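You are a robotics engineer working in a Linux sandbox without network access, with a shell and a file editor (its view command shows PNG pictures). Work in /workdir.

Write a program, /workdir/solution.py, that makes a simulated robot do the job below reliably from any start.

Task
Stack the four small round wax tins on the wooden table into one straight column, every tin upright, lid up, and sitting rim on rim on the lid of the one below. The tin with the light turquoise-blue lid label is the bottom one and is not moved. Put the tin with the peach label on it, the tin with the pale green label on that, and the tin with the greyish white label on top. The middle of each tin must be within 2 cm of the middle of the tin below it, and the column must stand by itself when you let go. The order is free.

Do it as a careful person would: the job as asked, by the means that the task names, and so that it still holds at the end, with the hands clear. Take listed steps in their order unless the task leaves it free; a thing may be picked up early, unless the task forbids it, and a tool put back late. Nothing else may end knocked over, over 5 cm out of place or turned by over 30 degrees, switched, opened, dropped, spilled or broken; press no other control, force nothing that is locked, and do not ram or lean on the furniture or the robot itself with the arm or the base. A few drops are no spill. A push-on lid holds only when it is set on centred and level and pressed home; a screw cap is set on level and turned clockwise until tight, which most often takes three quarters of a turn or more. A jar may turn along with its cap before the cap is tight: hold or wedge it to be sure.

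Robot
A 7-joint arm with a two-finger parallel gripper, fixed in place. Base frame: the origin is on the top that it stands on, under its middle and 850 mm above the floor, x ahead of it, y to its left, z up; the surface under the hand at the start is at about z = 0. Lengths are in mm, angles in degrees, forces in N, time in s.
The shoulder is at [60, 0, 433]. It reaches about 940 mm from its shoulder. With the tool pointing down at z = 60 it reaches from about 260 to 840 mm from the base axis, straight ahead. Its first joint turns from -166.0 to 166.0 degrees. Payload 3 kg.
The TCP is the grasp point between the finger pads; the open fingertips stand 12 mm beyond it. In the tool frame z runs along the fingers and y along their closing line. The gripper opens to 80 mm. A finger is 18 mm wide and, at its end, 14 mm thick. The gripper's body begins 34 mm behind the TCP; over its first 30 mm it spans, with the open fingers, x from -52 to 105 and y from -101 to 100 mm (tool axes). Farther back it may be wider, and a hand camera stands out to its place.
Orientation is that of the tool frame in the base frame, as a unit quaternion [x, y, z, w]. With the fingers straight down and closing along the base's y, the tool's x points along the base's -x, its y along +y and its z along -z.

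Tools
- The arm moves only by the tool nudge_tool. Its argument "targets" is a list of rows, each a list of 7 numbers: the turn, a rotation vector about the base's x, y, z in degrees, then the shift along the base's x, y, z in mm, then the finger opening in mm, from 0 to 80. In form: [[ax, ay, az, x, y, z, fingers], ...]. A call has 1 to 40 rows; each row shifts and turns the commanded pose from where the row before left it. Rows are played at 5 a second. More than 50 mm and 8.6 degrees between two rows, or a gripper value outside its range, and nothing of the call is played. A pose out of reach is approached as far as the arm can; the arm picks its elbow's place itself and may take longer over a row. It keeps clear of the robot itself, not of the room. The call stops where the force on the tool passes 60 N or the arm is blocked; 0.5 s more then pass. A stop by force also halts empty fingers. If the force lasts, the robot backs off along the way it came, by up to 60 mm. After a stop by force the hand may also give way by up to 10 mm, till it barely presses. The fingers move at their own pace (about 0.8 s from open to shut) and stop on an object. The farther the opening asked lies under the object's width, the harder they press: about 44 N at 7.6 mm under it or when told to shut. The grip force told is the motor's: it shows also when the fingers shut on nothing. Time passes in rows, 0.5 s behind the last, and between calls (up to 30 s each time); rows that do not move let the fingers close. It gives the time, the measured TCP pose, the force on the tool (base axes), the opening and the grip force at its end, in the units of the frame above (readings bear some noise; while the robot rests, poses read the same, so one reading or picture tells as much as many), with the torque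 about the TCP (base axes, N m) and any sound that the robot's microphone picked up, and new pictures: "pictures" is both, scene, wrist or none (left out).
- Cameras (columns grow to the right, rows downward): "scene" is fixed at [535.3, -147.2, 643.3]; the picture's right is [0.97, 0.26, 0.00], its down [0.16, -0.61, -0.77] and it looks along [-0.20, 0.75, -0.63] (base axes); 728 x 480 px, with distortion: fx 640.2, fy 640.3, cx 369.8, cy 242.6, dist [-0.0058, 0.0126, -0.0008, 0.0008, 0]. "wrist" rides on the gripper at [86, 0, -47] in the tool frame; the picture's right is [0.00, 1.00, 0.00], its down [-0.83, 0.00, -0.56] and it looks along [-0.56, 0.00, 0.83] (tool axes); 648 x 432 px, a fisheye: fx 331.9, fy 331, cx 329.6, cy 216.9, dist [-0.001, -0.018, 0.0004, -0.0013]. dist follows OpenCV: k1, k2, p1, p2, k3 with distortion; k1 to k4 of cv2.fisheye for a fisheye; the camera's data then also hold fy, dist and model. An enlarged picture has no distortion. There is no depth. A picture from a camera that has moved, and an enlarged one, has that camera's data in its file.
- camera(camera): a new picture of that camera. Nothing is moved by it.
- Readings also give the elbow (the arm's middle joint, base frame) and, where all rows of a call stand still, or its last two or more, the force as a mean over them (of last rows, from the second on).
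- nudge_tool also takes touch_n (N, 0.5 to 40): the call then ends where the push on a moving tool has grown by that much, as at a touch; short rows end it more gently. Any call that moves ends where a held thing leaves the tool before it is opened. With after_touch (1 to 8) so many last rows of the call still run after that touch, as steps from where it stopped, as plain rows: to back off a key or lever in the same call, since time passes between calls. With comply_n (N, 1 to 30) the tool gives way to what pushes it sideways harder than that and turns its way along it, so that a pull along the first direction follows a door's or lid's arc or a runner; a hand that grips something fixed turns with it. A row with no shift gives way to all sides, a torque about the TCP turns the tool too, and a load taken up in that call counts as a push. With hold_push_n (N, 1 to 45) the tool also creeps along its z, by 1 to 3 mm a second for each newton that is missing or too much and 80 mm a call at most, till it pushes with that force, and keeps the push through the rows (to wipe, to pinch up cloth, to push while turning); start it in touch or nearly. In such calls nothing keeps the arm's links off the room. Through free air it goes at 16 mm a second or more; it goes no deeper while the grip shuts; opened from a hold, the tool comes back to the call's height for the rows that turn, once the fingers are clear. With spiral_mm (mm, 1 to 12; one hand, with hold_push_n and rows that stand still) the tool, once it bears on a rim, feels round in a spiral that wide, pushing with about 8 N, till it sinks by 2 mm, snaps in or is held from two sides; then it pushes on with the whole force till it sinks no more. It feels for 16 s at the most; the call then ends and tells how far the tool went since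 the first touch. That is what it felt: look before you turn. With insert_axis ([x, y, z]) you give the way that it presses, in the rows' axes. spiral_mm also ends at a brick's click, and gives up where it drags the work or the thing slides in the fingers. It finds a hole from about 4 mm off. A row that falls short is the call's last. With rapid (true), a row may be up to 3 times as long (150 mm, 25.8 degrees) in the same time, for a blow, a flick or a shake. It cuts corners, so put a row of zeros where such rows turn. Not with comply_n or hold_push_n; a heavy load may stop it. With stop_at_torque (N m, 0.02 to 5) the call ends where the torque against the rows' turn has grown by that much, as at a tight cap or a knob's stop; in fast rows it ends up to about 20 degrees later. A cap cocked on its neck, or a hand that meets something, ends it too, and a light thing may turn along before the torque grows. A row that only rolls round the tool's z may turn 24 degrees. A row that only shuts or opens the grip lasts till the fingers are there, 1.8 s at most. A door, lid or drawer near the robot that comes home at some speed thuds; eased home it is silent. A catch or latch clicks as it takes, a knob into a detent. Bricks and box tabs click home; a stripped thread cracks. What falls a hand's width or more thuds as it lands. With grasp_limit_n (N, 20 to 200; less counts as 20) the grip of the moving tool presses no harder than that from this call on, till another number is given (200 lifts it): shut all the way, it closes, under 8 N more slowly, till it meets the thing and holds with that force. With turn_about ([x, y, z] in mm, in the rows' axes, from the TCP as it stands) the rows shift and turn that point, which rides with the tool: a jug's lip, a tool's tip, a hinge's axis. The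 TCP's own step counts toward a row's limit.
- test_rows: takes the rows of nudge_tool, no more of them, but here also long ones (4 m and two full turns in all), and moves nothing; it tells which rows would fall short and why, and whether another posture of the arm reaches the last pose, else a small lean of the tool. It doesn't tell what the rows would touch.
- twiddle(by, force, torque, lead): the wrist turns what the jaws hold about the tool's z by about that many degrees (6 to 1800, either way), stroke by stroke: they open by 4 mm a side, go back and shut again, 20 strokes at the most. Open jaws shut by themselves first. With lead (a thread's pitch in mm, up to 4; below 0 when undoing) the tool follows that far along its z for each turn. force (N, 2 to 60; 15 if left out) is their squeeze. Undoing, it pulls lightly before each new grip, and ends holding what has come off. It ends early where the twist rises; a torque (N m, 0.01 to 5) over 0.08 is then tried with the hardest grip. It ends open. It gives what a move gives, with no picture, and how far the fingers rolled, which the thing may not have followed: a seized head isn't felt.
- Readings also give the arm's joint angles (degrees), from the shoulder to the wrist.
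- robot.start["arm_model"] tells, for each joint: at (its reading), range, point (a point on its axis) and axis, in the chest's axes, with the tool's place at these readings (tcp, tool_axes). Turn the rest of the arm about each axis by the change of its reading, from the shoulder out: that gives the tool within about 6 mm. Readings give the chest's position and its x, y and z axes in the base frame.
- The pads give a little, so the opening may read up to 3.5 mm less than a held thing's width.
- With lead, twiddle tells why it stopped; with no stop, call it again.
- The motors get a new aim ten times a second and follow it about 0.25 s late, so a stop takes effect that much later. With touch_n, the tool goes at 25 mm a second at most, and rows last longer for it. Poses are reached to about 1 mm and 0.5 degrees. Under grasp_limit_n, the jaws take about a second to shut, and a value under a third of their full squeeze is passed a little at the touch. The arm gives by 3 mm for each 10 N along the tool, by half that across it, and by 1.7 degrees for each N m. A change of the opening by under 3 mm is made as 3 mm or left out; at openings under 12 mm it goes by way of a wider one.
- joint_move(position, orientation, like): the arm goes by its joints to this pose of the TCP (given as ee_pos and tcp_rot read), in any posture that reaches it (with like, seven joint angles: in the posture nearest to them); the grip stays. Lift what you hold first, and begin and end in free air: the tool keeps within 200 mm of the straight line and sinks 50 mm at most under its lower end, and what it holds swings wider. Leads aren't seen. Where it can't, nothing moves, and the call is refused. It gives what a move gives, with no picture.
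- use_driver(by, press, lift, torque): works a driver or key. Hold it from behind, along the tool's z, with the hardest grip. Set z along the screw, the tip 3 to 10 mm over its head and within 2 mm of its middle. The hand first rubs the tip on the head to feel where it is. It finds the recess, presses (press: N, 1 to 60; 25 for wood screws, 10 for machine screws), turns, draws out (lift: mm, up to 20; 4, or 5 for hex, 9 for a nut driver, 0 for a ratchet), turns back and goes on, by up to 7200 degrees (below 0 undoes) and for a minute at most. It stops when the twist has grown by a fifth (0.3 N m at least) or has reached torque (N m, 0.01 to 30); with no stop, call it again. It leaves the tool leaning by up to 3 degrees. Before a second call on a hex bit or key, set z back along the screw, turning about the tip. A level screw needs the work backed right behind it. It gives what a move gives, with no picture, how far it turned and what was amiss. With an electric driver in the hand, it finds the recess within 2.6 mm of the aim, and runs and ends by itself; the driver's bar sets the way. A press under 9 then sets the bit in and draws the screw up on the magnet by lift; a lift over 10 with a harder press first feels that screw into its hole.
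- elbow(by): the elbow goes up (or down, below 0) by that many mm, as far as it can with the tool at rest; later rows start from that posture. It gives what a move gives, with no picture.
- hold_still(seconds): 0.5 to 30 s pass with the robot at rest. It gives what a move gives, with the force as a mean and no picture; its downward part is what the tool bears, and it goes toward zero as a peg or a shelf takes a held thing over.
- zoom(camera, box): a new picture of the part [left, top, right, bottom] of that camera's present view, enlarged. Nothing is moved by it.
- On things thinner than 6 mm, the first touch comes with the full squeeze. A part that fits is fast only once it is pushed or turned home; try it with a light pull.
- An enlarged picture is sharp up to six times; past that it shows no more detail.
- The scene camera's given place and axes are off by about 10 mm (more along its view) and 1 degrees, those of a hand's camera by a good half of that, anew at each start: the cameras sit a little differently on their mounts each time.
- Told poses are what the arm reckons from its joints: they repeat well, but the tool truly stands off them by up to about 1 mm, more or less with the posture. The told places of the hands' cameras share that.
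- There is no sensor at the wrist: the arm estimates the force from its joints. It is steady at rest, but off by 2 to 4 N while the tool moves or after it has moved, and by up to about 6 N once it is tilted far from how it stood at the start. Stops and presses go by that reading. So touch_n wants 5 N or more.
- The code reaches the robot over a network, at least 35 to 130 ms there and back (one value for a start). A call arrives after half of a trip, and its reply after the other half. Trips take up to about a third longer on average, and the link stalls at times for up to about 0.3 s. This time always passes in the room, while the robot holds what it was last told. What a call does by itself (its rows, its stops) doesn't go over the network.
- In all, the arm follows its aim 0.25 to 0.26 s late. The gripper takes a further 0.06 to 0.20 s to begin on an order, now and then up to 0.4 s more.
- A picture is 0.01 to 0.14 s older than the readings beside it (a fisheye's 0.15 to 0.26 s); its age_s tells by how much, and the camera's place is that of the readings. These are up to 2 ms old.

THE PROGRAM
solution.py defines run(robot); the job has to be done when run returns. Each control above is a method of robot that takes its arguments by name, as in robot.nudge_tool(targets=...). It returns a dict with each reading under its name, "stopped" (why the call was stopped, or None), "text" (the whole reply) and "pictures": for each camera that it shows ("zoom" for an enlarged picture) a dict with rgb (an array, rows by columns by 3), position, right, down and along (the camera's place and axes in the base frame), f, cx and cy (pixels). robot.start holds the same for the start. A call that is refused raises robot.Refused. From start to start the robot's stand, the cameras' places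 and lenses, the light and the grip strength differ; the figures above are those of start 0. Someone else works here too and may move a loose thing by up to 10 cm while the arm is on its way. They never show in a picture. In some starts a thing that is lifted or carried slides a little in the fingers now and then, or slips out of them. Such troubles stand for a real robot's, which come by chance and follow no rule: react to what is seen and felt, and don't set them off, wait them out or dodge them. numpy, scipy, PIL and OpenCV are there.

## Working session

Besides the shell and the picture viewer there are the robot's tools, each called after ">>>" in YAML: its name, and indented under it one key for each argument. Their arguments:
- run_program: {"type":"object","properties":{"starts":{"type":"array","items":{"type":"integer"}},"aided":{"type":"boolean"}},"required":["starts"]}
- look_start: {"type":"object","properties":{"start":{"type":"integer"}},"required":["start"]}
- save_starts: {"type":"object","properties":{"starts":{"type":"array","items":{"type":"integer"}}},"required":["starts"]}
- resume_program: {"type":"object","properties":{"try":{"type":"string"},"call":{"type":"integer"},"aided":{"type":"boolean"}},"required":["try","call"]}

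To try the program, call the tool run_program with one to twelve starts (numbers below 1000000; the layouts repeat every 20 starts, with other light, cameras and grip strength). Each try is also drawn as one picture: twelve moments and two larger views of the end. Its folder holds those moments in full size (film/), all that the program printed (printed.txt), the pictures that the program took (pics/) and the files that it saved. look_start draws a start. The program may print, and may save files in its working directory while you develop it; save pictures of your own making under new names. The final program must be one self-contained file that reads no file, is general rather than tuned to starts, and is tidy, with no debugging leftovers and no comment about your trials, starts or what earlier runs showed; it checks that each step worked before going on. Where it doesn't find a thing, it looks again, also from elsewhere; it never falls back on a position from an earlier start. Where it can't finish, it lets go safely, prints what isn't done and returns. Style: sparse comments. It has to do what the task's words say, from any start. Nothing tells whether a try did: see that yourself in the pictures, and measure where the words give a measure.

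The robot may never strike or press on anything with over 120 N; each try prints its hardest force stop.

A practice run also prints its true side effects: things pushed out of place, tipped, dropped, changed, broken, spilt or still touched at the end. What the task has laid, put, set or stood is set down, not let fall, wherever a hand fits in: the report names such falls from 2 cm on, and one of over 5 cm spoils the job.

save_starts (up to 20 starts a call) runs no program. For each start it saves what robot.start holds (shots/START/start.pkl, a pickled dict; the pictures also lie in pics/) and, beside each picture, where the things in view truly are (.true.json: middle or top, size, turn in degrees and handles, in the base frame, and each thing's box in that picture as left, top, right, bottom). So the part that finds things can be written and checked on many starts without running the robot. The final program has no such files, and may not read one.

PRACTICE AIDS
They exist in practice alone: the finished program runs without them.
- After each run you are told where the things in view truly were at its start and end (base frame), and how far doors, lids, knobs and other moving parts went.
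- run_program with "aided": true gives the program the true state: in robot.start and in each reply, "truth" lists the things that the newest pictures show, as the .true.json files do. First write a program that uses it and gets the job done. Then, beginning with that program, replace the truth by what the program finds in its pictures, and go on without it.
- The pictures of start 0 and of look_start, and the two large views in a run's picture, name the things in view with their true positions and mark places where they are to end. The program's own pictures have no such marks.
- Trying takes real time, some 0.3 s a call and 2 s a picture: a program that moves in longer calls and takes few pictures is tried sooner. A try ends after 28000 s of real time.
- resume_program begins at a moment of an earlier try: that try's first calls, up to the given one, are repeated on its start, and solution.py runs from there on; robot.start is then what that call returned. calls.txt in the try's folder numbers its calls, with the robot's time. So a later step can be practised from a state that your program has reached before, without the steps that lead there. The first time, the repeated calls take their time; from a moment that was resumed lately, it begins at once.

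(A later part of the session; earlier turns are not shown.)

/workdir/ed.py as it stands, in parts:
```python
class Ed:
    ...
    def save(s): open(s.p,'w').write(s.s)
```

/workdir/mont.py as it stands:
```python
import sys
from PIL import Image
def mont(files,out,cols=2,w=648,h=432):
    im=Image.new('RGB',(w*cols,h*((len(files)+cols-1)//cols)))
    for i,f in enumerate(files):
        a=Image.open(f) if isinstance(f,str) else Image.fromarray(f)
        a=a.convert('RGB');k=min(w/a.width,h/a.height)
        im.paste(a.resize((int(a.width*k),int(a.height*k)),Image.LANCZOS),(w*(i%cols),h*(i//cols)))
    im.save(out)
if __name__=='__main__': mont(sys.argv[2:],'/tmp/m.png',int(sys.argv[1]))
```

>>> run_program:
  starts: [300,301,302,303,304,305,306,307,308,309,310,311]

```text
start 300: the program ran to its end; ended at 132 s after 81 calls; force stops 0; side effects: none; picture: runs/024_start300/film.png
truly, at the start (base frame, mm): candle tin middle [644.0, 546.0, 21.0], turned -49.0 degrees; candle tin middle [510.0, 471.0, 21.0], turned -49.0 degrees; candle tin middle [416.0, 351.0, 21.0], turned -49.0 degrees; candle tin middle [297.0, 289.0, 21.0], turned -49.0 degrees; pin back middle [140.0, 465.0, 7.0], turned -19.0 degrees; fine liner middle [321.0, 521.0, 5.0], turned 41.0 degrees; pin back middle [87.0, 419.0, 7.0], turned -49.0 degrees; badge parts tray middle [91.0, 468.0, 9.0], turned -49.0 degrees; badge shell middle [96.0, 517.0, 7.0], turned -49.0 degrees; badge shell middle [43.0, 471.0, 7.0], turned -49.0 degrees; note pad middle [230.0, 613.0, 6.0], turned 41.0 degrees; gift tag middle [27.0, 281.0, 0.0], its own corners [[33.0, 221.0, 0.0], [86.0, 266.0, 0.0], [21.0, 342.0, 0.0], [-32.0, 297.0, 0.0]], 100% lying open; brass eyelet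 middle [-32.0, 378.0, 6.0], turned -49.0 degrees; brass eyelet middle [-55.0, 406.0, 6.0], turned -49.0 degrees; eyelet tray middle [-57.0, 380.0, 6.0], turned -49.0 degrees; brass eyelet middle [-59.0, 355.0, 6.0], turned -49.0 degrees
truly, at the end (base frame, mm): candle tin middle [511.0, 471.0, 63.0], turned -143.0 degrees; candle tin middle [510.0, 471.0, 21.0], turned -49.0 degrees; candle tin middle [512.0, 471.0, 105.0], turned 27.0 degrees; candle tin middle [513.0, 470.0, 147.0], turned -9.0 degrees; thanks stamp middle [452.0, 631.0, 34.0], turned 41.0 degrees; fine liner middle [321.0, 521.0, 5.0], turned 41.0 degrees; open ink pad middle [535.0, 703.0, 6.0], turned 41.0 degrees; note pad middle [230.0, 613.0, 6.0], turned 41.0 degrees; plain card middle [420.0, 776.0, 0.0], its own corners [[398.0, 688.0, 0.0], [511.0, 784.0, 0.0], [442.0, 864.0, 0.0], [330.0, 768.0, 0.0]], 100% lying open
truly, parts that move: embosser crank turns from 0 (shut) to 1440 (open) degrees: 0 at the start, 0 to 0 on the way, 0 at the end; stamps drawer slides from 0 (shut) to 336 (open) mm: 0 at the start, 0 to 0 on the way, 0 at the end
The four tins stand in one column.

start 301: the program ran to its end; ended at 123 s after 77 calls; force stops 0; side effects: none; picture: runs/024_start301/film.png
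truly, at the start (base frame, mm): candle tin middle [559.0, 634.0, 17.0], turned -42.0 degrees; candle tin middle [437.0, 542.0, 17.0], turned -42.0 degrees; candle tin middle [360.0, 410.0, 17.0], turned -42.0 degrees; candle tin middle [252.0, 332.0, 17.0], turned -42.0 degrees; pin back middle [72.0, 485.0, 3.0], turned -12.0 degrees; fine liner middle [244.0, 566.0, 1.0], turned 48.0 degrees; pin back middle [25.0, 432.0, 3.0], turned -42.0 degrees; badge parts tray middle [23.0, 481.0, 5.0], turned -42.0 degrees; gift tag middle [-15.0, 288.0, -4.0], its own corners [[-1.0, 228.0, -4.0], [46.0, 281.0, -4.0], [-29.0, 347.0, -4.0], [-75.0, 295.0, -4.0]], 100% lying open; badge shell middle [21.0, 530.0, 3.0], turned -42.0 degrees; badge shell middle [-26.0, 478.0, 3.0], turned -42.0 degrees; note pad middle [141.0, 644.0, 2.0], turned 48.0 degrees; brass eyelet middle [-87.0, 375.0, 2.0], turned -42.0 degrees
truly, at the end (base frame, mm): candle tin middle [437.0, 541.0, 59.0], turned -143.0 degrees; candle tin middle [437.0, 542.0, 17.0], turned -42.0 degrees; candle tin middle [437.0, 541.0, 101.0], turned 33.0 degrees; candle tin middle [437.0, 538.0, 143.0], turned -27.0 degrees; thanks stamp middle [357.0, 693.0, 30.0], turned 48.0 degrees; fine liner middle [244.0, 566.0, 1.0], turned 48.0 degrees; open ink pad middle [430.0, 775.0, 2.0], turned 48.0 degrees; note pad middle [141.0, 644.0, 2.0], turned 48.0 degrees; plain card middle [307.0, 831.0, -4.0], its own corners [[297.0, 741.0, -4.0], [395.0, 852.0, -4.0], [316.0, 922.0, -4.0], [218.0, 811.0, -4.0]], 100% lying open
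truly, parts that move: embosser crank turns from 0 (shut) to 1440 (open) degrees: 0 at the start, 0 to 0 on the way, 0 at the end; stamps drawer slides from 0 (shut) to 336 (open) mm: 0 at the start, 0 to 0 on the way, 0 at the end
The four tins stand in one column.

start 302: the program ran to its end; ended at 120 s after 77 calls; force stops 0; side effects: none; picture: runs/024_start302/film.png
truly, at the start (base frame, mm): candle tin middle [563.0, 572.0, 11.0], turned -42.0 degrees; candle tin middle [440.0, 481.0, 11.0], turned -42.0 degrees; candle tin middle [361.0, 351.0, 11.0], turned -42.0 degrees; candle tin middle [251.0, 275.0, 11.0], turned -42.0 degrees; pin back middle [73.0, 431.0, -3.0], turned -12.0 degrees; pin back middle [26.0, 379.0, -3.0], turned -42.0 degrees; badge parts tray middle [25.0, 428.0, -1.0], turned -42.0 degrees; badge shell middle [23.0, 476.0, -3.0], turned -42.0 degrees; badge shell middle [-24.0, 425.0, -3.0], turned -42.0 degrees; fine liner middle [246.0, 509.0, -4.0], turned 48.0 degrees; note pad middle [145.0, 589.0, -4.0], turned 48.0 degrees; gift tag middle [-16.0, 235.0, -9.0], its own corners [[-3.0, 175.0, -9.0], [44.0, 227.0, -9.0], [-30.0, 294.0, -9.0], [-77.0, 243.0, -9.0]], 100% lying open; brass eyelet middle [-87.0, 324.0, -4.0], turned -42.0 degrees; brass eyelet middle [-113.0, 348.0, -4.0], turned -42.0 degrees; eyelet tray middle [-112.0, 322.0, -4.0], turned -42.0 degrees; brass eyelet middle [-111.0, 297.0, -4.0], turned -42.0 degrees
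truly, at the end (base frame, mm): candle tin middle [441.0, 481.0, 53.0], turned -145.0 degrees; candle tin middle [440.0, 482.0, 11.0], turned -42.0 degrees; candle tin middle [441.0, 481.0, 95.0], turned 35.0 degrees; candle tin middle [442.0, 481.0, 137.0], turned -1.0 degrees; thanks stamp middle [362.0, 634.0, 24.0], turned 48.0 degrees; fine liner middle [246.0, 509.0, -4.0], turned 48.0 degrees; open ink pad middle [436.0, 715.0, -3.0], turned 48.0 degrees; note pad middle [145.0, 589.0, -4.0], turned 48.0 degrees; plain card middle [314.0, 773.0, -9.0], its own corners [[302.0, 683.0, -9.0], [402.0, 792.0, -9.0], [325.0, 863.0, -9.0], [225.0, 754.0, -9.0]], 100% lying open
truly, parts that move: embosser crank turns from 0 (shut) to 1440 (open) degrees: 0 at the start, 0 to 0 on the way, 0 at the end
The four tins stand in one column.

start 303: the program ran to its end; ended at 121 s after 77 calls; force stops 0; side effects: none; picture: runs/024_start303/film.png
truly, at the start (base frame, mm): candle tin middle [593.0, 576.0, 16.0], turned -46.0 degrees; candle tin middle [465.0, 493.0, 16.0], turned -46.0 degrees; candle tin middle [379.0, 366.0, 16.0], turned -46.0 degrees; candle tin middle [265.0, 297.0, 16.0], turned -46.0 degrees; fine liner middle [274.0, 530.0, 0.0], turned 44.0 degrees; thanks stamp middle [396.0, 649.0, 29.0], turned 44.0 degrees; pin back middle [97.0, 462.0, 2.0], turned -16.0 degrees; note pad middle [177.0, 616.0, 1.0], turned 44.0 degrees; pin back middle [47.0, 413.0, 2.0], turned -46.0 degrees
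truly, at the end (base frame, mm): candle tin middle [465.0, 493.0, 58.0], turned -147.0 degrees; candle tin middle [465.0, 493.0, 16.0], turned -46.0 degrees; candle tin middle [466.0, 491.0, 100.0], turned 30.0 degrees; candle tin middle [466.0, 491.0, 142.0], turned 10.0 degrees; thanks stamp middle [396.0, 649.0, 29.0], turned 44.0 degrees; fine liner middle [274.0, 530.0, 0.0], turned 44.0 degrees; open ink pad middle [475.0, 726.0, 1.0], turned 44.0 degrees; note pad middle [177.0, 616.0, 1.0], turned 44.0 degrees; plain card middle [355.0, 791.0, -5.0], its own corners [[339.0, 702.0, -5.0], [445.0, 805.0, -5.0], [371.0, 880.0, -5.0], [265.0, 777.0, -5.0]], 100% lying open
truly, parts that move: embosser crank turns from 0 (shut) to 1440 (open) degrees: 0 at the start, 0 to 0 on the way, 0 at the end; stamps drawer slides from 0 (shut) to 336 (open) mm: 0 at the start, 0 to 0 on the way, 0 at the end
The four tins stand in one column.

start 304: the program ran to its end; ended at 124 s after 77 calls; force stops 0; side effects: none; picture: runs/024_start304/film.png
truly, at the start (base frame, mm): candle tin middle [536.0, 579.0, 19.0], turned -43.0 degrees; candle tin middle [411.0, 491.0, 19.0], turned -43.0 degrees; candle tin middle [330.0, 361.0, 19.0], turned -43.0 degrees; candle tin middle [219.0, 287.0, 19.0], turned -43.0 degrees; fine liner middle [218.0, 521.0, 3.0], turned 47.0 degrees; pin back middle [44.0, 445.0, 5.0], turned -13.0 degrees; pin back middle [-4.0, 394.0, 5.0], turned -43.0 degrees; badge parts tray middle [-5.0, 443.0, 7.0], turned -43.0 degrees; badge shell middle [-6.0, 492.0, 5.0], turned -43.0 degrees; note pad middle [118.0, 602.0, 4.0], turned 47.0 degrees; badge shell middle [-54.0, 441.0, 5.0], turned -43.0 degrees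; gift tag middle [-49.0, 251.0, -2.0], its own corners [[-36.0, 191.0, -2.0], [12.0, 242.0, -2.0], [-61.0, 310.0, -2.0], [-109.0, 259.0, -2.0]], 100% lying open; thanks stamp middle [336.0, 644.0, 32.0], turned 47.0 degrees; brass eyelet middle [-118.0, 341.0, 4.0], turned -43.0 degrees; brass eyelet middle [-144.0, 365.0, 4.0], turned -43.0 degrees
truly, at the end (base frame, mm): candle tin middle [411.0, 489.0, 61.0], turned -159.0 degrees; candle tin middle [411.0, 491.0, 19.0], turned -43.0 degrees; candle tin middle [413.0, 489.0, 103.0], turned 32.0 degrees; candle tin middle [414.0, 488.0, 145.0], turned 10.0 degrees; thanks stamp middle [336.0, 644.0, 32.0], turned 47.0 degrees; fine liner middle [218.0, 521.0, 3.0], turned 47.0 degrees; open ink pad middle [411.0, 724.0, 4.0], turned 47.0 degrees; note pad middle [118.0, 602.0, 4.0], turned 47.0 degrees; plain card middle [289.0, 784.0, -2.0], its own corners [[277.0, 694.0, -2.0], [378.0, 802.0, -2.0], [302.0, 874.0, -2.0], [200.0, 766.0, -2.0]], 100% lying open
truly, parts that move: embosser crank turns from 0 (shut) to 1440 (open) degrees: 0 at the start, 0 to 0 on the way, 0 at the end; stamps drawer slides from 0 (shut) to 336 (open) mm: 0 at the start, 0 to 0 on the way, 0 at the end
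The four tins stand in one column.

start 305: the program ran to its end; ended at 129 s after 77 calls; force stops 0; side effects: none; picture: runs/024_start305/film.png
truly, at the start (base frame, mm): candle tin middle [16.0, -826.0, 12.0], turned -179.0 degrees; candle tin middle [42.0, -675.0, 12.0], turned -179.0 degrees; candle tin middle [9.0, -526.0, 12.0], turned -179.0 degrees; candle tin middle [36.0, -395.0, 12.0], turned -179.0 degrees
truly, at the end (base frame, mm): candle tin middle [42.0, -676.0, 54.0], turned 82.0 degrees; candle tin middle [42.0, -675.0, 12.0], turned -179.0 degrees; candle tin middle [41.0, -677.0, 96.0], turned -114.0 degrees; candle tin middle [41.0, -677.0, 138.0], turned -162.0 degrees; thanks stamp middle [204.0, -731.0, 25.0], turned -89.0 degrees; fine liner middle [201.0, -561.0, -4.0], turned -89.0 degrees; open ink pad middle [206.0, -841.0, -3.0], turned -89.0 degrees; note pad middle [329.0, -548.0, -3.0], turned -89.0 degrees; plain card middle [335.0, -798.0, -9.0], its own corners [[281.0, -725.0, -9.0], [284.0, -873.0, -9.0], [389.0, -871.0, -9.0], [386.0, -723.0, -9.0]], 100% lying open
truly, parts that move: embosser crank turns from 0 (shut) to 1440 (open) degrees: 0 at the start, 0 to 0 on the way, 0 at the end
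The four tins stand in one column.

start 306: the program ran to its end; ended at 122 s after 77 calls; force stops 0; side effects: none; picture: runs/024_start306/film.png
truly, at the start (base frame, mm): candle tin middle [625.0, 552.0, 16.0], turned -47.0 degrees; candle tin middle [495.0, 472.0, 16.0], turned -47.0 degrees; candle tin middle [404.0, 349.0, 16.0], turned -47.0 degrees; candle tin middle [288.0, 283.0, 16.0], turned -47.0 degrees
truly, at the end (base frame, mm): candle tin middle [495.0, 472.0, 58.0], turned -149.0 degrees; candle tin middle [495.0, 472.0, 16.0], turned -47.0 degrees; candle tin middle [497.0, 473.0, 100.0], turned 29.0 degrees; candle tin middle [496.0, 471.0, 142.0], turned 8.0 degrees; thanks stamp middle [431.0, 631.0, 29.0], turned 43.0 degrees; fine liner middle [304.0, 517.0, 1.0], turned 43.0 degrees; open ink pad middle [512.0, 705.0, 2.0], turned 43.0 degrees; note pad middle [210.0, 605.0, 1.0], turned 43.0 degrees; plain card middle [394.0, 774.0, -5.0], its own corners [[375.0, 685.0, -5.0], [485.0, 785.0, -5.0], [414.0, 863.0, -5.0], [304.0, 763.0, -5.0]], 100% lying open
truly, parts that move: embosser crank turns from 0 (shut) to 1440 (open) degrees: 0 at the start, 0 to 0 on the way, 0 at the end
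The four tins stand in one column.

start 307: the program ran to its end; ended at 129 s after 80 calls; force stops 0; side effects: none; picture: runs/024_start307/film.png
truly, at the start (base frame, mm): candle tin middle [10.0, -773.0, 18.0], turned -178.0 degrees; candle tin middle [34.0, -622.0, 18.0], turned -178.0 degrees; candle tin middle [-1.0, -473.0, 18.0], turned -178.0 degrees; candle tin middle [24.0, -342.0, 18.0], turned -178.0 degrees
truly, at the end (base frame, mm): candle tin middle [35.0, -621.0, 59.0], turned 103.0 degrees; candle tin middle [34.0, -622.0, 18.0], turned -178.0 degrees; candle tin middle [34.0, -620.0, 101.0], turned -173.0 degrees; candle tin middle [33.0, -619.0, 143.0], turned -84.0 degrees; thanks stamp middle [196.0, -676.0, 31.0], turned -88.0 degrees; fine liner middle [191.0, -506.0, 2.0], turned -88.0 degrees; open ink pad middle [200.0, -786.0, 3.0], turned -88.0 degrees; note pad middle [320.0, -492.0, 3.0], turned -88.0 degrees; plain card middle [329.0, -741.0, -3.0], its own corners [[274.0, -669.0, -3.0], [279.0, -817.0, -3.0], [384.0, -813.0, -3.0], [379.0, -666.0, -3.0]], 100% lying open
truly, parts that move: embosser crank turns from 0 (shut) to 1440 (open) degrees: 0 at the start, 0 to 0 on the way, 0 at the end
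The four tins stand in one column.

start 308: the program ran to its end; ended at 127 s after 77 calls; force stops 0; side effects: none; picture: runs/024_start308/film.png
truly, at the start (base frame, mm): candle tin middle [637.0, 533.0, 18.0], turned -48.0 degrees; candle tin middle [505.0, 455.0, 18.0], turned -48.0 degrees; candle tin middle [413.0, 332.0, 18.0], turned -48.0 degrees; candle tin middle [297.0, 268.0, 18.0], turned -48.0 degrees; pin back middle [135.0, 441.0, 4.0], turned -18.0 degrees; badge parts tray middle [87.0, 443.0, 6.0], turned -48.0 degrees; pin back middle [83.0, 394.0, 4.0], turned -48.0 degrees; badge shell middle [90.0, 491.0, 4.0], turned -48.0 degrees; badge shell middle [38.0, 445.0, 4.0], turned -48.0 degrees; brass eyelet middle [-35.0, 350.0, 3.0], turned -48.0 degrees; brass eyelet middle [-59.0, 377.0, 3.0], turned -48.0 degrees; note pad middle [222.0, 591.0, 3.0], turned 42.0 degrees; badge press ram middle [-115.0, 638.0, 103.0], slid to -0.0 (shut 0.0, open 48.0); eyelet tray middle [-60.0, 352.0, 3.0], turned -48.0 degrees; brass eyelet middle [-61.0, 326.0, 3.0], turned -48.0 degrees; fine liner middle [315.0, 501.0, 2.0], turned 42.0 degrees
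truly, at the end (base frame, mm): candle tin middle [506.0, 454.0, 60.0], turned -150.0 degrees; candle tin middle [505.0, 455.0, 18.0], turned -48.0 degrees; candle tin middle [506.0, 454.0, 102.0], turned 29.0 degrees; candle tin middle [507.0, 453.0, 144.0], turned -7.0 degrees; thanks stamp middle [443.0, 614.0, 31.0], turned 42.0 degrees; fine liner middle [315.0, 501.0, 2.0], turned 42.0 degrees; open ink pad middle [525.0, 687.0, 3.0], turned 42.0 degrees; note pad middle [222.0, 591.0, 3.0], turned 42.0 degrees; plain card middle [409.0, 758.0, -3.0], its own corners [[389.0, 669.0, -3.0], [499.0, 768.0, -3.0], [429.0, 846.0, -3.0], [319.0, 747.0, -3.0]], 100% lying open
truly, parts that move: badge press ram slides from 0 (shut) to 48 (open) mm: -0 at the start, -0 to -0 on the way, -0 at the end; embosser crank turns from 0 (shut) to 1440 (open) degrees: 0 at the start, 0 to 0 on the way, 0 at the end; stamps drawer slides from 0 (shut) to 336 (open) mm: 0 at the start, 0 to 0 on the way, 0 at the end
The four tins stand in one column.

start 309: the program ran to its end; ended at 137 s after 86 calls; force stops 0; side effects: none; picture: runs/024_start309/film.png
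truly, at the start (base frame, mm): candle tin middle [578.0, 495.0, 19.0], turned -50.0 degrees; candle tin middle [443.0, 422.0, 19.0], turned -50.0 degrees; candle tin middle [348.0, 302.0, 19.0], turned -50.0 degrees; candle tin middle [229.0, 242.0, 19.0], turned -50.0 degrees; thanks stamp middle [387.0, 583.0, 32.0], turned 40.0 degrees; fine liner middle [255.0, 474.0, 4.0], turned 40.0 degrees; open ink pad middle [471.0, 653.0, 5.0], turned 40.0 degrees
truly, at the end (base frame, mm): candle tin middle [442.0, 420.0, 61.0], turned -159.0 degrees; candle tin middle [443.0, 422.0, 19.0], turned -50.0 degrees; candle tin middle [444.0, 419.0, 103.0], turned 26.0 degrees; candle tin middle [442.0, 418.0, 145.0], turned 2.0 degrees; thanks stamp middle [387.0, 583.0, 32.0], turned 40.0 degrees; fine liner middle [255.0, 474.0, 4.0], turned 40.0 degrees; open ink pad middle [471.0, 653.0, 5.0], turned 40.0 degrees; note pad middle [165.0, 567.0, 4.0], turned 40.0 degrees; plain card middle [357.0, 727.0, -1.0], its own corners [[334.0, 640.0, -1.0], [447.0, 735.0, -1.0], [380.0, 815.0, -1.0], [266.0, 720.0, -1.0]], 100% lying open
truly, parts that move: embosser crank turns from 0 (shut) to 1440 (open) degrees: 0 at the start, 0 to 0 on the way, 0 at the end; stamps drawer slides from 0 (shut) to 336 (open) mm: 65.3 at the start, 65.3 to 65.3 on the way, 65.3 at the end
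The four tins stand in one column.

start 310: the program ran to its end; ended at 126 s after 76 calls; force stops 0; side effects: none; picture: runs/024_start310/film.png
truly, at the start (base frame, mm): candle tin middle [692.0, 567.0, 13.0], turned -50.0 degrees; candle tin middle [558.0, 494.0, 13.0], turned -50.0 degrees; candle tin middle [463.0, 374.0, 13.0], turned -50.0 degrees; candle tin middle [344.0, 313.0, 13.0], turned -50.0 degrees; pin back middle [135.0, 445.0, -1.0], turned -50.0 degrees; pin back middle [188.0, 490.0, -1.0], turned -20.0 degrees; badge parts tray middle [140.0, 494.0, 1.0], turned -50.0 degrees; badge shell middle [91.0, 497.0, -1.0], turned -50.0 degrees; badge shell middle [144.0, 542.0, -1.0], turned -50.0 degrees; gift tag middle [74.0, 308.0, -7.0], its own corners [[80.0, 247.0, -7.0], [133.0, 292.0, -7.0], [69.0, 368.0, -7.0], [15.0, 323.0, -7.0]], 100% lying open; brass eyelet middle [16.0, 405.0, -1.0], turned -50.0 degrees; fine liner middle [370.0, 546.0, -2.0], turned 40.0 degrees; brass eyelet middle [-12.0, 382.0, -1.0], turned -50.0 degrees; brass eyelet middle [-7.0, 432.0, -1.0], turned -50.0 degrees; eyelet tray middle [-10.0, 407.0, -2.0], turned -50.0 degrees; note pad middle [280.0, 638.0, -2.0], turned 40.0 degrees
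truly, at the end (base frame, mm): candle tin middle [558.0, 494.0, 55.0], turned -152.0 degrees; candle tin middle [558.0, 494.0, 13.0], turned -50.0 degrees; candle tin middle [558.0, 493.0, 97.0], turned 27.0 degrees; candle tin middle [559.0, 493.0, 139.0], turned -53.0 degrees; thanks stamp middle [501.0, 655.0, 26.0], turned 40.0 degrees; fine liner middle [370.0, 546.0, -2.0], turned 40.0 degrees; open ink pad middle [585.0, 726.0, -1.0], turned 40.0 degrees; note pad middle [280.0, 638.0, -2.0], turned 40.0 degrees; plain card middle [471.0, 799.0, -7.0], its own corners [[448.0, 711.0, -7.0], [561.0, 807.0, -7.0], [493.0, 887.0, -7.0], [380.0, 792.0, -7.0]], 100% lying open
truly, parts that move: embosser crank turns from 0 (shut) to 1440 (open) degrees: 0 at the start, 0 to 0 on the way, 0 at the end; stamps drawer slides from 0 (shut) to 336 (open) mm: 0 at the start, 0 to 0 on the way, 0 at the end
The four tins stand in one column.

start 311: the program ran to its end; ended at 133 s after 85 calls; force stops 0; side effects: none; picture: runs/024_start311/film.png
truly, at the start (base frame, mm): candle tin middle [476.0, 626.0, 16.0], turned -38.0 degrees; candle tin middle [360.0, 527.0, 16.0], turned -38.0 degrees; candle tin middle [290.0, 391.0, 16.0], turned -38.0 degrees; candle tin middle [186.0, 308.0, 16.0], turned -38.0 degrees; pin back middle [-2.0, 451.0, 2.0], turned -8.0 degrees; fine liner middle [165.0, 541.0, 0.0], turned 52.0 degrees; badge parts tray middle [-51.0, 444.0, 4.0], turned -38.0 degrees; pin back middle [-46.0, 396.0, 2.0], turned -38.0 degrees; badge shell middle [-56.0, 493.0, 2.0], turned -38.0 degrees; note pad middle [58.0, 614.0, 1.0], turned 52.0 degrees; badge shell middle [-99.0, 438.0, 2.0], turned -38.0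 degrees; brass eyelet middle [-155.0, 333.0, 1.0], turned -38.0 degrees; gift tag middle [-78.0, 249.0, -5.0], its own corners [[-61.0, 191.0, -5.0], [-17.0, 245.0, -5.0], [-95.0, 308.0, -5.0], [-139.0, 253.0, -5.0]], 100% lying open; brass eyelet middle [-183.0, 355.0, 1.0], turned -38.0 degrees; eyelet tray middle [-180.0, 330.0, 1.0], turned -38.0 degrees; thanks stamp middle [272.0, 674.0, 29.0], turned 52.0 degrees
truly, at the end (base frame, mm): candle tin middle [358.0, 527.0, 58.0], turned -35.0 degrees; candle tin middle [360.0, 527.0, 16.0], turned -38.0 degrees; candle tin middle [360.0, 526.0, 100.0], turned 82.0 degrees; candle tin middle [360.0, 524.0, 142.0], turned -1.0 degrees; thanks stamp middle [272.0, 674.0, 29.0], turned 52.0 degrees; fine liner middle [165.0, 541.0, 0.0], turned 52.0 degrees; open ink pad middle [340.0, 760.0, 1.0], turned 52.0 degrees; note pad middle [58.0, 614.0, 1.0], turned 52.0 degrees; plain card middle [213.0, 809.0, -5.0], its own corners [[208.0, 719.0, -5.0], [300.0, 835.0, -5.0], [218.0, 900.0, -5.0], [126.0, 784.0, -5.0]], 100% lying open
truly, parts that move: embosser crank turns from 0 (shut) to 1440 (open) degrees: 0 at the start, 0 to 0 on the way, 0 at the end; stamps drawer slides from 0 (shut) to 336 (open) mm: 48.6 at the start, 48.6 to 48.6 on the way, 48.6 at the end
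The four tins stand in one column.
```

View /workdir/runs/024_start311/film.png

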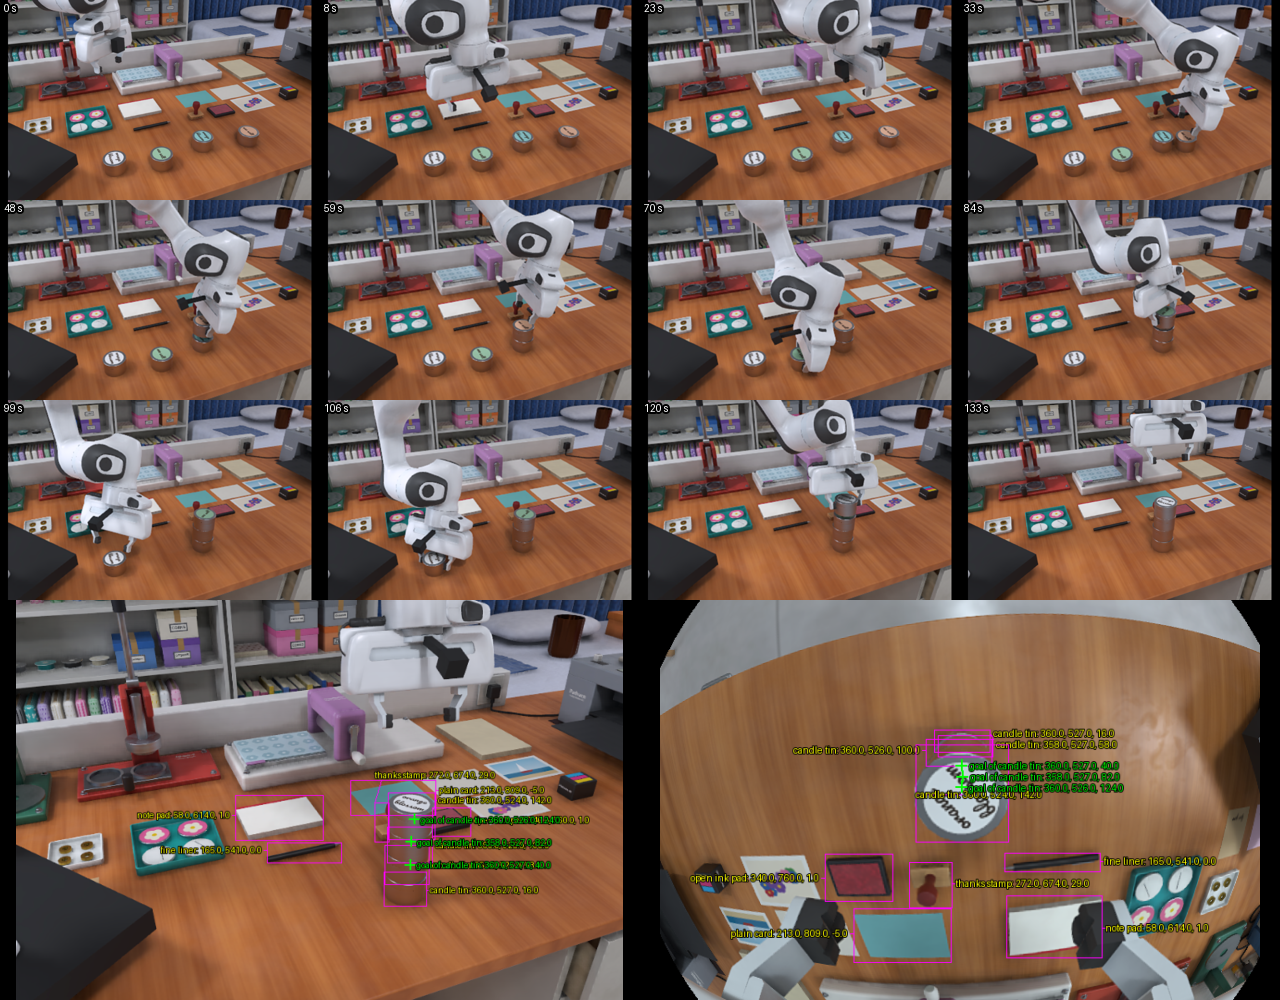

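>>> run_program:
  starts: [4312,4313,4314,4315,4316,4317,4318,4319,77121,77125,77130,77133]

```text
start 4312: the program ran to its end; ended at 133 s after 84 calls; force stops 0; side effects: none; picture: runs/025_start4312/film.png
truly, at the start (base frame, mm): candle tin middle [839.0, 2.0, 15.0], turned -87.0 degrees; candle tin middle [687.0, 24.0, 15.0], turned -87.0 degrees; candle tin middle [539.0, -15.0, 15.0], turned -87.0 degrees; candle tin middle [408.0, 8.0, 15.0], turned -87.0 degrees; badge press lever middle [315.0, 582.0, 334.0], turned to -0.0 degrees (shut 0.0, open 65.0); badge shell middle [385.0, 311.0, 1.0], turned -87.0 degrees; note pad middle [551.0, 306.0, 0.0], turned 3.0 degrees; pin back middle [389.0, 243.0, 1.0], turned -57.0 degrees; badge parts tray middle [352.0, 275.0, 3.0], turned -87.0 degrees; badge shell middle [315.0, 307.0, 1.0], turned -87.0 degrees; badge press ram middle [316.0, 553.0, 100.0], slid to -0.0 (shut 0.0, open 48.0); pin back middle [319.0, 239.0, 1.0], turned -87.0 degrees; fine liner middle [568.0, 178.0, -1.0], turned 3.0 degrees; embosser folder middle [607.0, 534.0, 47.0], turned to -0.0 degrees (shut 0.0, open 100.0); embosser sled middle [608.0, 535.0, 39.0], slid to 0.0 (shut 0.0, open 280.0); embosser crank middle [755.0, 419.0, 69.0], turned to 0.0 degrees (shut 0.0, open 1440.0)
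truly, at the end (base frame, mm): candle tin middle [687.0, 24.0, 57.0], turned -76.0 degrees; candle tin middle [687.0, 24.0, 15.0], turned -87.0 degrees; candle tin middle [687.0, 26.0, 99.0], turned 24.0 degrees; candle tin middle [687.0, 25.0, 141.0], turned -11.0 degrees; thanks stamp middle [738.0, 187.0, 28.0], turned 3.0 degrees; fine liner middle [568.0, 178.0, -1.0], turned 3.0 degrees; open ink pad middle [848.0, 193.0, 0.0], turned 3.0 degrees; note pad middle [551.0, 306.0, 0.0], turned 3.0 degrees; plain card middle [800.0, 321.0, -6.0], its own corners [[729.0, 264.0, -6.0], [877.0, 272.0, -6.0], [871.0, 377.0, -6.0], [724.0, 369.0, -6.0]], 100% lying open
truly, parts that move: badge press lever turns from 0 (shut) to 65 (open) degrees: -0 at the start, -0 to -0 on the way, -0 at the end; badge press ram slides from 0 (shut) to 48 (open) mm: -0 at the start, -0 to -0 on the way, -0 at the end; embosser folder turns from 0 (shut) to 100 (open) degrees: -0 at the start, -0 to -0 on the way, -0 at the end; embosser sled slides from 0 (shut) to 280 (open) mm: 0 at the start, 0 to 0 on the way, 0 at the end; embosser crank turns from 0 (shut) to 1440 (open) degrees: 0 at the start, 0 to 0 on the way, 0 at the end
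The four tins stand in one column.

start 4313: the program ran to its end; ended at 132 s after 81 calls; force stops 0; side effects: none; picture: runs/025_start4313/film.png
truly, at the start (base frame, mm): candle tin middle [908.0, 86.0, 11.0], turned -84.0 degrees; candle tin middle [756.0, 100.0, 11.0], turned -84.0 degrees; candle tin middle [609.0, 55.0, 11.0], turned -84.0 degrees; candle tin middle [477.0, 72.0, 11.0], turned -84.0 degrees
truly, at the end (base frame, mm): candle tin middle [756.0, 100.0, 53.0], turned 173.0 degrees; candle tin middle [756.0, 100.0, 11.0], turned -84.0 degrees; candle tin middle [755.0, 100.0, 95.0], turned -148.0 degrees; candle tin middle [754.0, 99.0, 137.0], turned 34.0 degrees; thanks stamp middle [799.0, 266.0, 24.0], turned 6.0 degrees; fine liner middle [629.0, 249.0, -4.0], turned 6.0 degrees; open ink pad middle [908.0, 277.0, -3.0], turned 6.0 degrees; note pad middle [607.0, 377.0, -4.0], turned 6.0 degrees; plain card middle [855.0, 402.0, -9.0], its own corners [[787.0, 342.0, -9.0], [934.0, 357.0, -9.0], [924.0, 462.0, -9.0], [777.0, 447.0, -9.0]], 100% lying open
truly, parts that move: embosser crank turns from 0 (shut) to 1440 (open) degrees: 0 at the start, 0 to 0 on the way, 0 at the end
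The four tins stand in one column.

start 4314: the program ran to its end; ended at 173 s after 116 calls; force stops 0; side effects: none; picture: runs/025_start4314/film.png
truly, at the start (base frame, mm): candle tin middle [621.0, 599.0, 12.0], turned -46.0 degrees; candle tin middle [492.0, 517.0, 12.0], turned -46.0 degrees; candle tin middle [406.0, 391.0, 12.0], turned -46.0 degrees; candle tin middle [291.0, 322.0, 12.0], turned -46.0 degrees; fine liner middle [301.0, 555.0, -3.0], turned 44.0 degrees; pin back middle [124.0, 488.0, -2.0], turned -16.0 degrees; badge parts tray middle [75.0, 488.0, 0.0], turned -46.0 degrees; badge shell middle [76.0, 537.0, -2.0], turned -46.0 degrees
truly, at the end (base frame, mm): candle tin middle [493.0, 517.0, 54.0], turned -159.0 degrees; candle tin middle [492.0, 517.0, 12.0], turned -46.0 degrees; candle tin middle [494.0, 516.0, 96.0], turned 17.0 degrees; candle tin middle [494.0, 515.0, 138.0], turned -52.0 degrees; thanks stamp middle [424.0, 673.0, 25.0], turned 44.0 degrees; fine liner middle [301.0, 555.0, -3.0], turned 44.0 degrees; open ink pad middle [503.0, 750.0, -2.0], turned 44.0 degrees; note pad middle [204.0, 641.0, -3.0], turned 44.0 degrees; plain card middle [384.0, 815.0, -8.0], its own corners [[367.0, 726.0, -8.0], [474.0, 829.0, -8.0], [401.0, 905.0, -8.0], [294.0, 802.0, -8.0]], 100% lying open
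truly, parts that move: embosser crank turns from 0 (shut) to 1440 (open) degrees: 0 at the start, 0 to 0 on the way, 0 at the end
Trying again: stopped in row 12: the force on the tool changed by as much as was asked; the commanded pose now lies on the row's line, as far along as the tool got
Trying again: the green tin slipped out of the fingers
Trying again: the white tin slipped out of the fingers
The four tins stand in one column.

start 4315: the program ran to its end; ended at 127 s after 81 calls; force stops 0; side effects: none; picture: runs/025_start4315/film.png
truly, at the start (base frame, mm): candle tin middle [561.0, 534.0, 11.0], turned -47.0 degrees; candle tin middle [430.0, 454.0, 11.0], turned -47.0 degrees; candle tin middle [340.0, 330.0, 11.0], turned -47.0 degrees; candle tin middle [225.0, 264.0, 11.0], turned -47.0 degrees; pin back middle [61.0, 434.0, -3.0], turned -17.0 degrees; badge parts tray middle [12.0, 435.0, -1.0], turned -47.0 degrees; pin back middle [9.0, 386.0, -3.0], turned -47.0 degrees; badge shell middle [14.0, 484.0, -3.0], turned -47.0 degrees; badge shell middle [-37.0, 436.0, -3.0], turned -47.0 degrees; note pad middle [145.0, 585.0, -4.0], turned 43.0 degrees; fine liner middle [240.0, 497.0, -4.0], turned 43.0 degrees; brass eyelet middle [-108.0, 340.0, -4.0], turned -47.0 degrees; brass eyelet middle [-132.0, 367.0, -4.0], turned -47.0 degrees; gift tag middle [-45.0, 246.0, -10.0], its own corners [[-37.0, 186.0, -10.0], [15.0, 233.0, -10.0], [-53.0, 306.0, -10.0], [-105.0, 259.0, -10.0]], 100% lying open; eyelet tray middle [-133.0, 341.0, -4.0], turned -47.0 degrees; brass eyelet middle [-134.0, 316.0, -4.0], turned -47.0 degrees
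truly, at the end (base frame, mm): candle tin middle [430.0, 454.0, 53.0], turned -42.0 degrees; candle tin middle [430.0, 454.0, 11.0], turned -47.0 degrees; candle tin middle [431.0, 452.0, 95.0], turned 29.0 degrees; candle tin middle [432.0, 450.0, 137.0], turned 6.0 degrees; thanks stamp middle [365.0, 612.0, 24.0], turned 43.0 degrees; fine liner middle [240.0, 497.0, -4.0], turned 43.0 degrees; open ink pad middle [446.0, 687.0, -3.0], turned 43.0 degrees; note pad middle [145.0, 585.0, -4.0], turned 43.0 degrees; plain card middle [329.0, 755.0, -10.0], its own corners [[310.0, 666.0, -10.0], [418.0, 767.0, -10.0], [347.0, 844.0, -10.0], [239.0, 743.0, -10.0]], 100% lying open
truly, parts that move: embosser crank turns from 0 (shut) to 1440 (open) degrees: 0 at the start, 0 to 0 on the way, 0 at the end
The four tins stand in one column.

start 4316: the program ran to its end; ended at 133 s after 81 calls; force stops 0; side effects: none; picture: runs/025_start4316/film.png
truly, at the start (base frame, mm): candle tin middle [577.0, 660.0, 12.0], turned -40.0 degrees; candle tin middle [458.0, 564.0, 12.0], turned -40.0 degrees; candle tin middle [385.0, 430.0, 12.0], turned -40.0 degrees; candle tin middle [279.0, 349.0, 12.0], turned -40.0 degrees
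truly, at the end (base frame, mm): candle tin middle [458.0, 563.0, 54.0], turned -142.0 degrees; candle tin middle [458.0, 564.0, 12.0], turned -40.0 degrees; candle tin middle [459.0, 563.0, 96.0], turned 37.0 degrees; candle tin middle [459.0, 561.0, 138.0], turned -37.0 degrees; thanks stamp middle [373.0, 713.0, 25.0], turned 50.0 degrees; fine liner middle [263.0, 582.0, -3.0], turned 50.0 degrees; open ink pad middle [443.0, 797.0, -2.0], turned 50.0 degrees; note pad middle [158.0, 657.0, -3.0], turned 50.0 degrees; plain card middle [318.0, 849.0, -8.0], its own corners [[311.0, 759.0, -8.0], [405.0, 873.0, -8.0], [325.0, 940.0, -8.0], [230.0, 826.0, -8.0]], 100% lying open
truly, parts that move: embosser crank turns from 0 (shut) to 1440 (open) degrees: 0 at the start, 0 to 0 on the way, 0 at the end
The four tins stand in one column.

start 4317: the program ran to its end; ended at 125 s after 77 calls; force stops 0; side effects: none; picture: runs/025_start4317/film.png
truly, at the start (base frame, mm): candle tin middle [524.0, 607.0, 14.0], turned -42.0 degrees; candle tin middle [402.0, 516.0, 14.0], turned -42.0 degrees; candle tin middle [324.0, 384.0, 14.0], turned -42.0 degrees; candle tin middle [215.0, 308.0, 14.0], turned -42.0 degrees
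truly, at the end (base frame, mm): candle tin middle [401.0, 515.0, 56.0], turned -159.0 degrees; candle tin middle [402.0, 516.0, 14.0], turned -42.0 degrees; candle tin middle [401.0, 514.0, 98.0], turned 19.0 degrees; candle tin middle [402.0, 513.0, 140.0], turned 11.0 degrees; thanks stamp middle [323.0, 667.0, 27.0], turned 48.0 degrees; fine liner middle [208.0, 541.0, -2.0], turned 48.0 degrees; open ink pad middle [396.0, 749.0, -1.0], turned 48.0 degrees; note pad middle [106.0, 620.0, -1.0], turned 48.0 degrees; plain card middle [273.0, 806.0, -7.0], its own corners [[262.0, 716.0, -7.0], [361.0, 826.0, -7.0], [283.0, 896.0, -7.0], [184.0, 786.0, -7.0]], 100% lying open
truly, parts that move: embosser crank turns from 0 (shut) to 1440 (open) degrees: 0 at the start, 0 to 0 on the way, 0 at the end
The four tins stand in one column.

start 4318: the program ran to its end; ended at 126 s after 76 calls; force stops 0; side effects: none; picture: runs/025_start4318/film.png
truly, at the start (base frame, mm): candle tin middle [550.0, 680.0, 16.0], turned -39.0 degrees; candle tin middle [433.0, 581.0, 16.0], turned -39.0 degrees; candle tin middle [363.0, 446.0, 16.0], turned -39.0 degrees; candle tin middle [258.0, 363.0, 16.0], turned -39.0 degrees
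truly, at the end (base frame, mm): candle tin middle [433.0, 581.0, 58.0], turned -140.0 degrees; candle tin middle [433.0, 581.0, 16.0], turned -39.0 degrees; candle tin middle [434.0, 581.0, 100.0], turned 38.0 degrees; candle tin middle [433.0, 580.0, 142.0], turned -43.0 degrees; thanks stamp middle [346.0, 728.0, 29.0], turned 51.0 degrees; fine liner middle [238.0, 596.0, 1.0], turned 51.0 degrees; open ink pad middle [414.0, 814.0, 2.0], turned 51.0 degrees; note pad middle [132.0, 669.0, 1.0], turned 51.0 degrees; plain card middle [288.0, 864.0, -4.0], its own corners [[283.0, 773.0, -4.0], [375.0, 889.0, -4.0], [293.0, 955.0, -4.0], [201.0, 839.0, -4.0]], 100% lying open
truly, parts that move: embosser crank turns from 0 (shut) to 1440 (open) degrees: 0 at the start, 0 to 0 on the way, 0 at the end
The four tins stand in one column.

start 4319: the program ran to its end; ended at 149 s after 92 calls; force stops 0; side effects: none; picture: runs/025_start4319/film.png
truly, at the start (base frame, mm): candle tin middle [523.0, 613.0, 15.0], turned -41.0 degrees; candle tin middle [401.0, 520.0, 15.0], turned -41.0 degrees; candle tin middle [326.0, 387.0, 15.0], turned -41.0 degrees; candle tin middle [218.0, 308.0, 15.0], turned -41.0 degrees; pin back middle [36.0, 459.0, 1.0], turned -11.0 degrees; pin back middle [-10.0, 407.0, 1.0], turned -41.0 degrees; badge parts tray middle [-12.0, 455.0, 3.0], turned -41.0 degrees; fine liner middle [207.0, 542.0, 0.0], turned 49.0 degrees; badge shell middle [-15.0, 504.0, 1.0], turned -41.0 degrees; badge shell middle [-61.0, 451.0, 1.0], turned -41.0 degrees; gift tag middle [-48.0, 261.0, -5.0], its own corners [[-34.0, 202.0, -5.0], [12.0, 255.0, -5.0], [-63.0, 321.0, -5.0], [-109.0, 268.0, -5.0]], 100%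 lying open; note pad middle [104.0, 619.0, 0.0], turned 49.0 degrees; brass eyelet middle [-121.0, 349.0, 1.0], turned -41.0 degrees; brass eyelet middle [-148.0, 372.0, 1.0], turned -41.0 degrees; eyelet tray middle [-146.0, 347.0, 0.0], turned -41.0 degrees; brass eyelet middle [-145.0, 321.0, 1.0], turned -41.0 degrees
truly, at the end (base frame, mm): candle tin middle [401.0, 518.0, 57.0], turned -158.0 degrees; candle tin middle [402.0, 520.0, 15.0], turned -41.0 degrees; candle tin middle [401.0, 517.0, 99.0], turned 33.0 degrees; candle tin middle [401.0, 516.0, 141.0], turned 11.0 degrees; thanks stamp middle [320.0, 670.0, 28.0], turned 49.0 degrees; fine liner middle [207.0, 542.0, 0.0], turned 49.0 degrees; open ink pad middle [392.0, 753.0, 1.0], turned 49.0 degrees; note pad middle [104.0, 619.0, 0.0], turned 49.0 degrees; plain card middle [268.0, 808.0, -5.0], its own corners [[259.0, 718.0, -5.0], [356.0, 829.0, -5.0], [277.0, 898.0, -5.0], [180.0, 787.0, -5.0]], 100% lying open
truly, parts that move: embosser crank turns from 0 (shut) to 1440 (open) degrees: 0 at the start, 0 to 0 on the way, 0 at the end
Trying again: the green tin slipped out of the fingers
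The four tins stand in one column.

start 77121: the program ran to its end; ended at 124 s after 77 calls; force stops 0; side effects: none; picture: runs/025_start77121/film.png
truly, at the start (base frame, mm): candle tin middle [559.0, 634.0, 17.0], turned -42.0 degrees; candle tin middle [437.0, 542.0, 17.0], turned -42.0 degrees; candle tin middle [360.0, 410.0, 17.0], turned -42.0 degrees; candle tin middle [252.0, 332.0, 17.0], turned -42.0 degrees
truly, at the end (base frame, mm): candle tin middle [438.0, 541.0, 59.0], turned -159.0 degrees; candle tin middle [437.0, 542.0, 17.0], turned -42.0 degrees; candle tin middle [438.0, 539.0, 101.0], turned 35.0 degrees; candle tin middle [438.0, 538.0, 143.0], turned -32.0 degrees; thanks stamp middle [357.0, 693.0, 30.0], turned 48.0 degrees; fine liner middle [244.0, 566.0, 1.0], turned 48.0 degrees; open ink pad middle [430.0, 775.0, 2.0], turned 48.0 degrees; note pad middle [141.0, 644.0, 2.0], turned 48.0 degrees; plain card middle [307.0, 831.0, -4.0], its own corners [[297.0, 741.0, -4.0], [395.0, 852.0, -4.0], [316.0, 922.0, -4.0], [218.0, 811.0, -4.0]], 100% lying open
truly, parts that move: embosser crank turns from 0 (shut) to 1440 (open) degrees: 0 at the start, 0 to 0 on the way, 0 at the end
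The four tins stand in one column.

start 77125: the program ran to its end; ended at 134 s after 82 calls; force stops 0; side effects: none; picture: runs/025_start77125/film.png
truly, at the start (base frame, mm): candle tin middle [16.0, -826.0, 12.0], turned -179.0 degrees; candle tin middle [42.0, -675.0, 12.0], turned -179.0 degrees; candle tin middle [9.0, -526.0, 12.0], turned -179.0 degrees; candle tin middle [36.0, -395.0, 12.0], turned -179.0 degrees; fine liner middle [201.0, -561.0, -4.0], turned -89.0 degrees; pin back middle [271.0, -385.0, -2.0], turned -149.0 degrees; note pad middle [329.0, -548.0, -3.0], turned -89.0 degrees; badge shell middle [339.0, -383.0, -2.0], turned -179.0 degrees; badge parts tray middle [305.0, -349.0, 0.0], turned -179.0 degrees; pin back middle [270.0, -315.0, -2.0], turned -179.0 degrees; badge shell middle [338.0, -313.0, -2.0], turned -179.0 degrees; thanks stamp middle [204.0, -731.0, 25.0], turned -89.0 degrees; embosser crank middle [435.0, -756.0, 66.0], turned to 0.0 degrees (shut 0.0, open 1440.0); brass eyelet middle [313.0, -196.0, -3.0], turned -179.0 degrees; gift tag middle [201.0, -181.0, -9.0], its own corners [[150.0, -147.0, -9.0], [151.0, -217.0, -9.0], [251.0, -215.0, -9.0], [250.0, -145.0, -9.0]], 100% lying open; brass eyelet middle [349.0, -196.0, -3.0], turned -179.0 degrees
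truly, at the end (base frame, mm): candle tin middle [41.0, -675.0, 54.0], turned 83.0 degrees; candle tin middle [42.0, -676.0, 12.0], turned -179.0 degrees; candle tin middle [40.0, -674.0, 96.0], turned -115.0 degrees; candle tin middle [39.0, -674.0, 138.0], turned -162.0 degrees; thanks stamp middle [204.0, -731.0, 25.0], turned -89.0 degrees; fine liner middle [201.0, -561.0, -4.0], turned -89.0 degrees; open ink pad middle [206.0, -841.0, -3.0], turned -89.0 degrees; note pad middle [329.0, -548.0, -3.0], turned -89.0 degrees; plain card middle [335.0, -798.0, -9.0], its own corners [[281.0, -725.0, -9.0], [284.0, -873.0, -9.0], [389.0, -871.0, -9.0], [386.0, -723.0, -9.0]], 100% lying open
truly, parts that move: embosser crank turns from 0 (shut) to 1440 (open) degrees: 0 at the start, 0 to 0 on the way, 0 at the end
The four tins stand in one column.

start 77130: the program ran to its end; ended at 125 s after 81 calls; force stops 0; side effects: none; picture: runs/025_start77130/film.png
truly, at the start (base frame, mm): candle tin middle [692.0, 567.0, 13.0], turned -50.0 degrees; candle tin middle [558.0, 494.0, 13.0], turned -50.0 degrees; candle tin middle [463.0, 374.0, 13.0], turned -50.0 degrees; candle tin middle [344.0, 313.0, 13.0], turned -50.0 degrees; pin back middle [135.0, 445.0, -1.0], turned -50.0 degrees; badge parts tray middle [140.0, 494.0, 1.0], turned -50.0 degrees; badge shell middle [91.0, 497.0, -1.0], turned -50.0 degrees; pin back middle [188.0, 490.0, -1.0], turned -20.0 degrees; badge shell middle [144.0, 542.0, -1.0], turned -50.0 degrees; brass eyelet middle [16.0, 405.0, -1.0], turned -50.0 degrees; brass eyelet middle [-7.0, 432.0, -1.0], turned -50.0 degrees; badge press lever middle [-75.0, 717.0, 333.0], turned to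 -0.0 degrees (shut 0.0, open 65.0); eyelet tray middle [-10.0, 407.0, -2.0], turned -50.0 degrees; brass eyelet middle [-12.0, 382.0, -1.0], turned -50.0 degrees; gift tag middle [74.0, 308.0, -7.0], its own corners [[80.0, 247.0, -7.0], [133.0, 292.0, -7.0], [69.0, 368.0, -7.0], [15.0, 323.0, -7.0]], 100% lying open; brass eyelet middle [-35.0, 409.0, -1.0], turned -50.0 degrees
truly, at the end (base frame, mm): candle tin middle [559.0, 494.0, 55.0], turned -134.0 degrees; candle tin middle [559.0, 494.0, 13.0], turned -50.0 degrees; candle tin middle [560.0, 492.0, 97.0], turned 28.0 degrees; candle tin middle [560.0, 492.0, 139.0], turned -53.0 degrees; thanks stamp middle [501.0, 655.0, 26.0], turned 40.0 degrees; fine liner middle [370.0, 546.0, -2.0], turned 40.0 degrees; open ink pad middle [585.0, 726.0, -1.0], turned 40.0 degrees; note pad middle [280.0, 638.0, -2.0], turned 40.0 degrees; plain card middle [471.0, 799.0, -7.0], its own corners [[448.0, 711.0, -7.0], [561.0, 807.0, -7.0], [493.0, 887.0, -7.0], [380.0, 792.0, -7.0]], 100% lying open
truly, parts that move: badge press lever turns from 0 (shut) to 65 (open) degrees: -0 at the start, -0 to -0 on the way, -0 at the end; embosser crank turns from 0 (shut) to 1440 (open) degrees: 0 at the start, 0 to 0 on the way, 0 at the end
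The four tins stand in one column.

start 77133: the program ran to its end; ended at 123 s after 76 calls; force stops 0; side effects: none; picture: runs/025_start77133/film.png
truly, at the start (base frame, mm): candle tin middle [908.0, 86.0, 11.0], turned -84.0 degrees; candle tin middle [756.0, 101.0, 11.0], turned -84.0 degrees; candle tin middle [609.0, 56.0, 11.0], turned -84.0 degrees; candle tin middle [477.0, 72.0, 11.0], turned -84.0 degrees
truly, at the end (base frame, mm): candle tin middle [756.0, 101.0, 53.0], turned 174.0 degrees; candle tin middle [756.0, 101.0, 11.0], turned -84.0 degrees; candle tin middle [757.0, 100.0, 95.0], turned -7.0 degrees; candle tin middle [758.0, 100.0, 137.0], turned -86.0 degrees; thanks stamp middle [799.0, 266.0, 24.0], turned 6.0 degrees; fine liner middle [629.0, 250.0, -4.0], turned 6.0 degrees; open ink pad middle [908.0, 277.0, -3.0], turned 6.0 degrees; note pad middle [607.0, 377.0, -4.0], turned 6.0 degrees; plain card middle [855.0, 402.0, -9.0], its own corners [[787.0, 343.0, -9.0], [934.0, 358.0, -9.0], [924.0, 462.0, -9.0], [776.0, 447.0, -9.0]], 100% lying open
truly, parts that move: embosser crank turns from 0 (shut) to 1440 (open) degrees: 0 at the start, 0 to 0 on the way, 0 at the end
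The four tins stand in one column.
```

```bash
cd /workdir && cmp solution.py runs/025_start4314/solution.py && echo same; ls runs/025_start4314/pics | grep wrist.png | tr '\n' ' '; python mont.py 4 $(ls runs/025_start4314/pics/*wrist.png | sed -n 7,14p); python -c "
from PIL import Image
i=Image.open('/tmp/m.png');i.resize((1440,480)).save('/tmp/m.png')"
```

```text
same
000_wrist.png 004_wrist.png 008_wrist.png 011_wrist.png 015_wrist.png 018_wrist.png 024_wrist.png 030_wrist.png 034_wrist.png 038_wrist.png 043_wrist.png 045_wrist.png 052_wrist.png 058_wrist.png 062_wrist.png 070_wrist.png 076_wrist.png 080_wrist.png 085_wrist.png 087_wrist.png 094_wrist.png 100_wrist.png 104_wrist.png 111_wrist.png 118_wrist.png 121_wrist.png 126_wrist.png 129_wrist.png 135_wrist.png 139_wrist.png 
```

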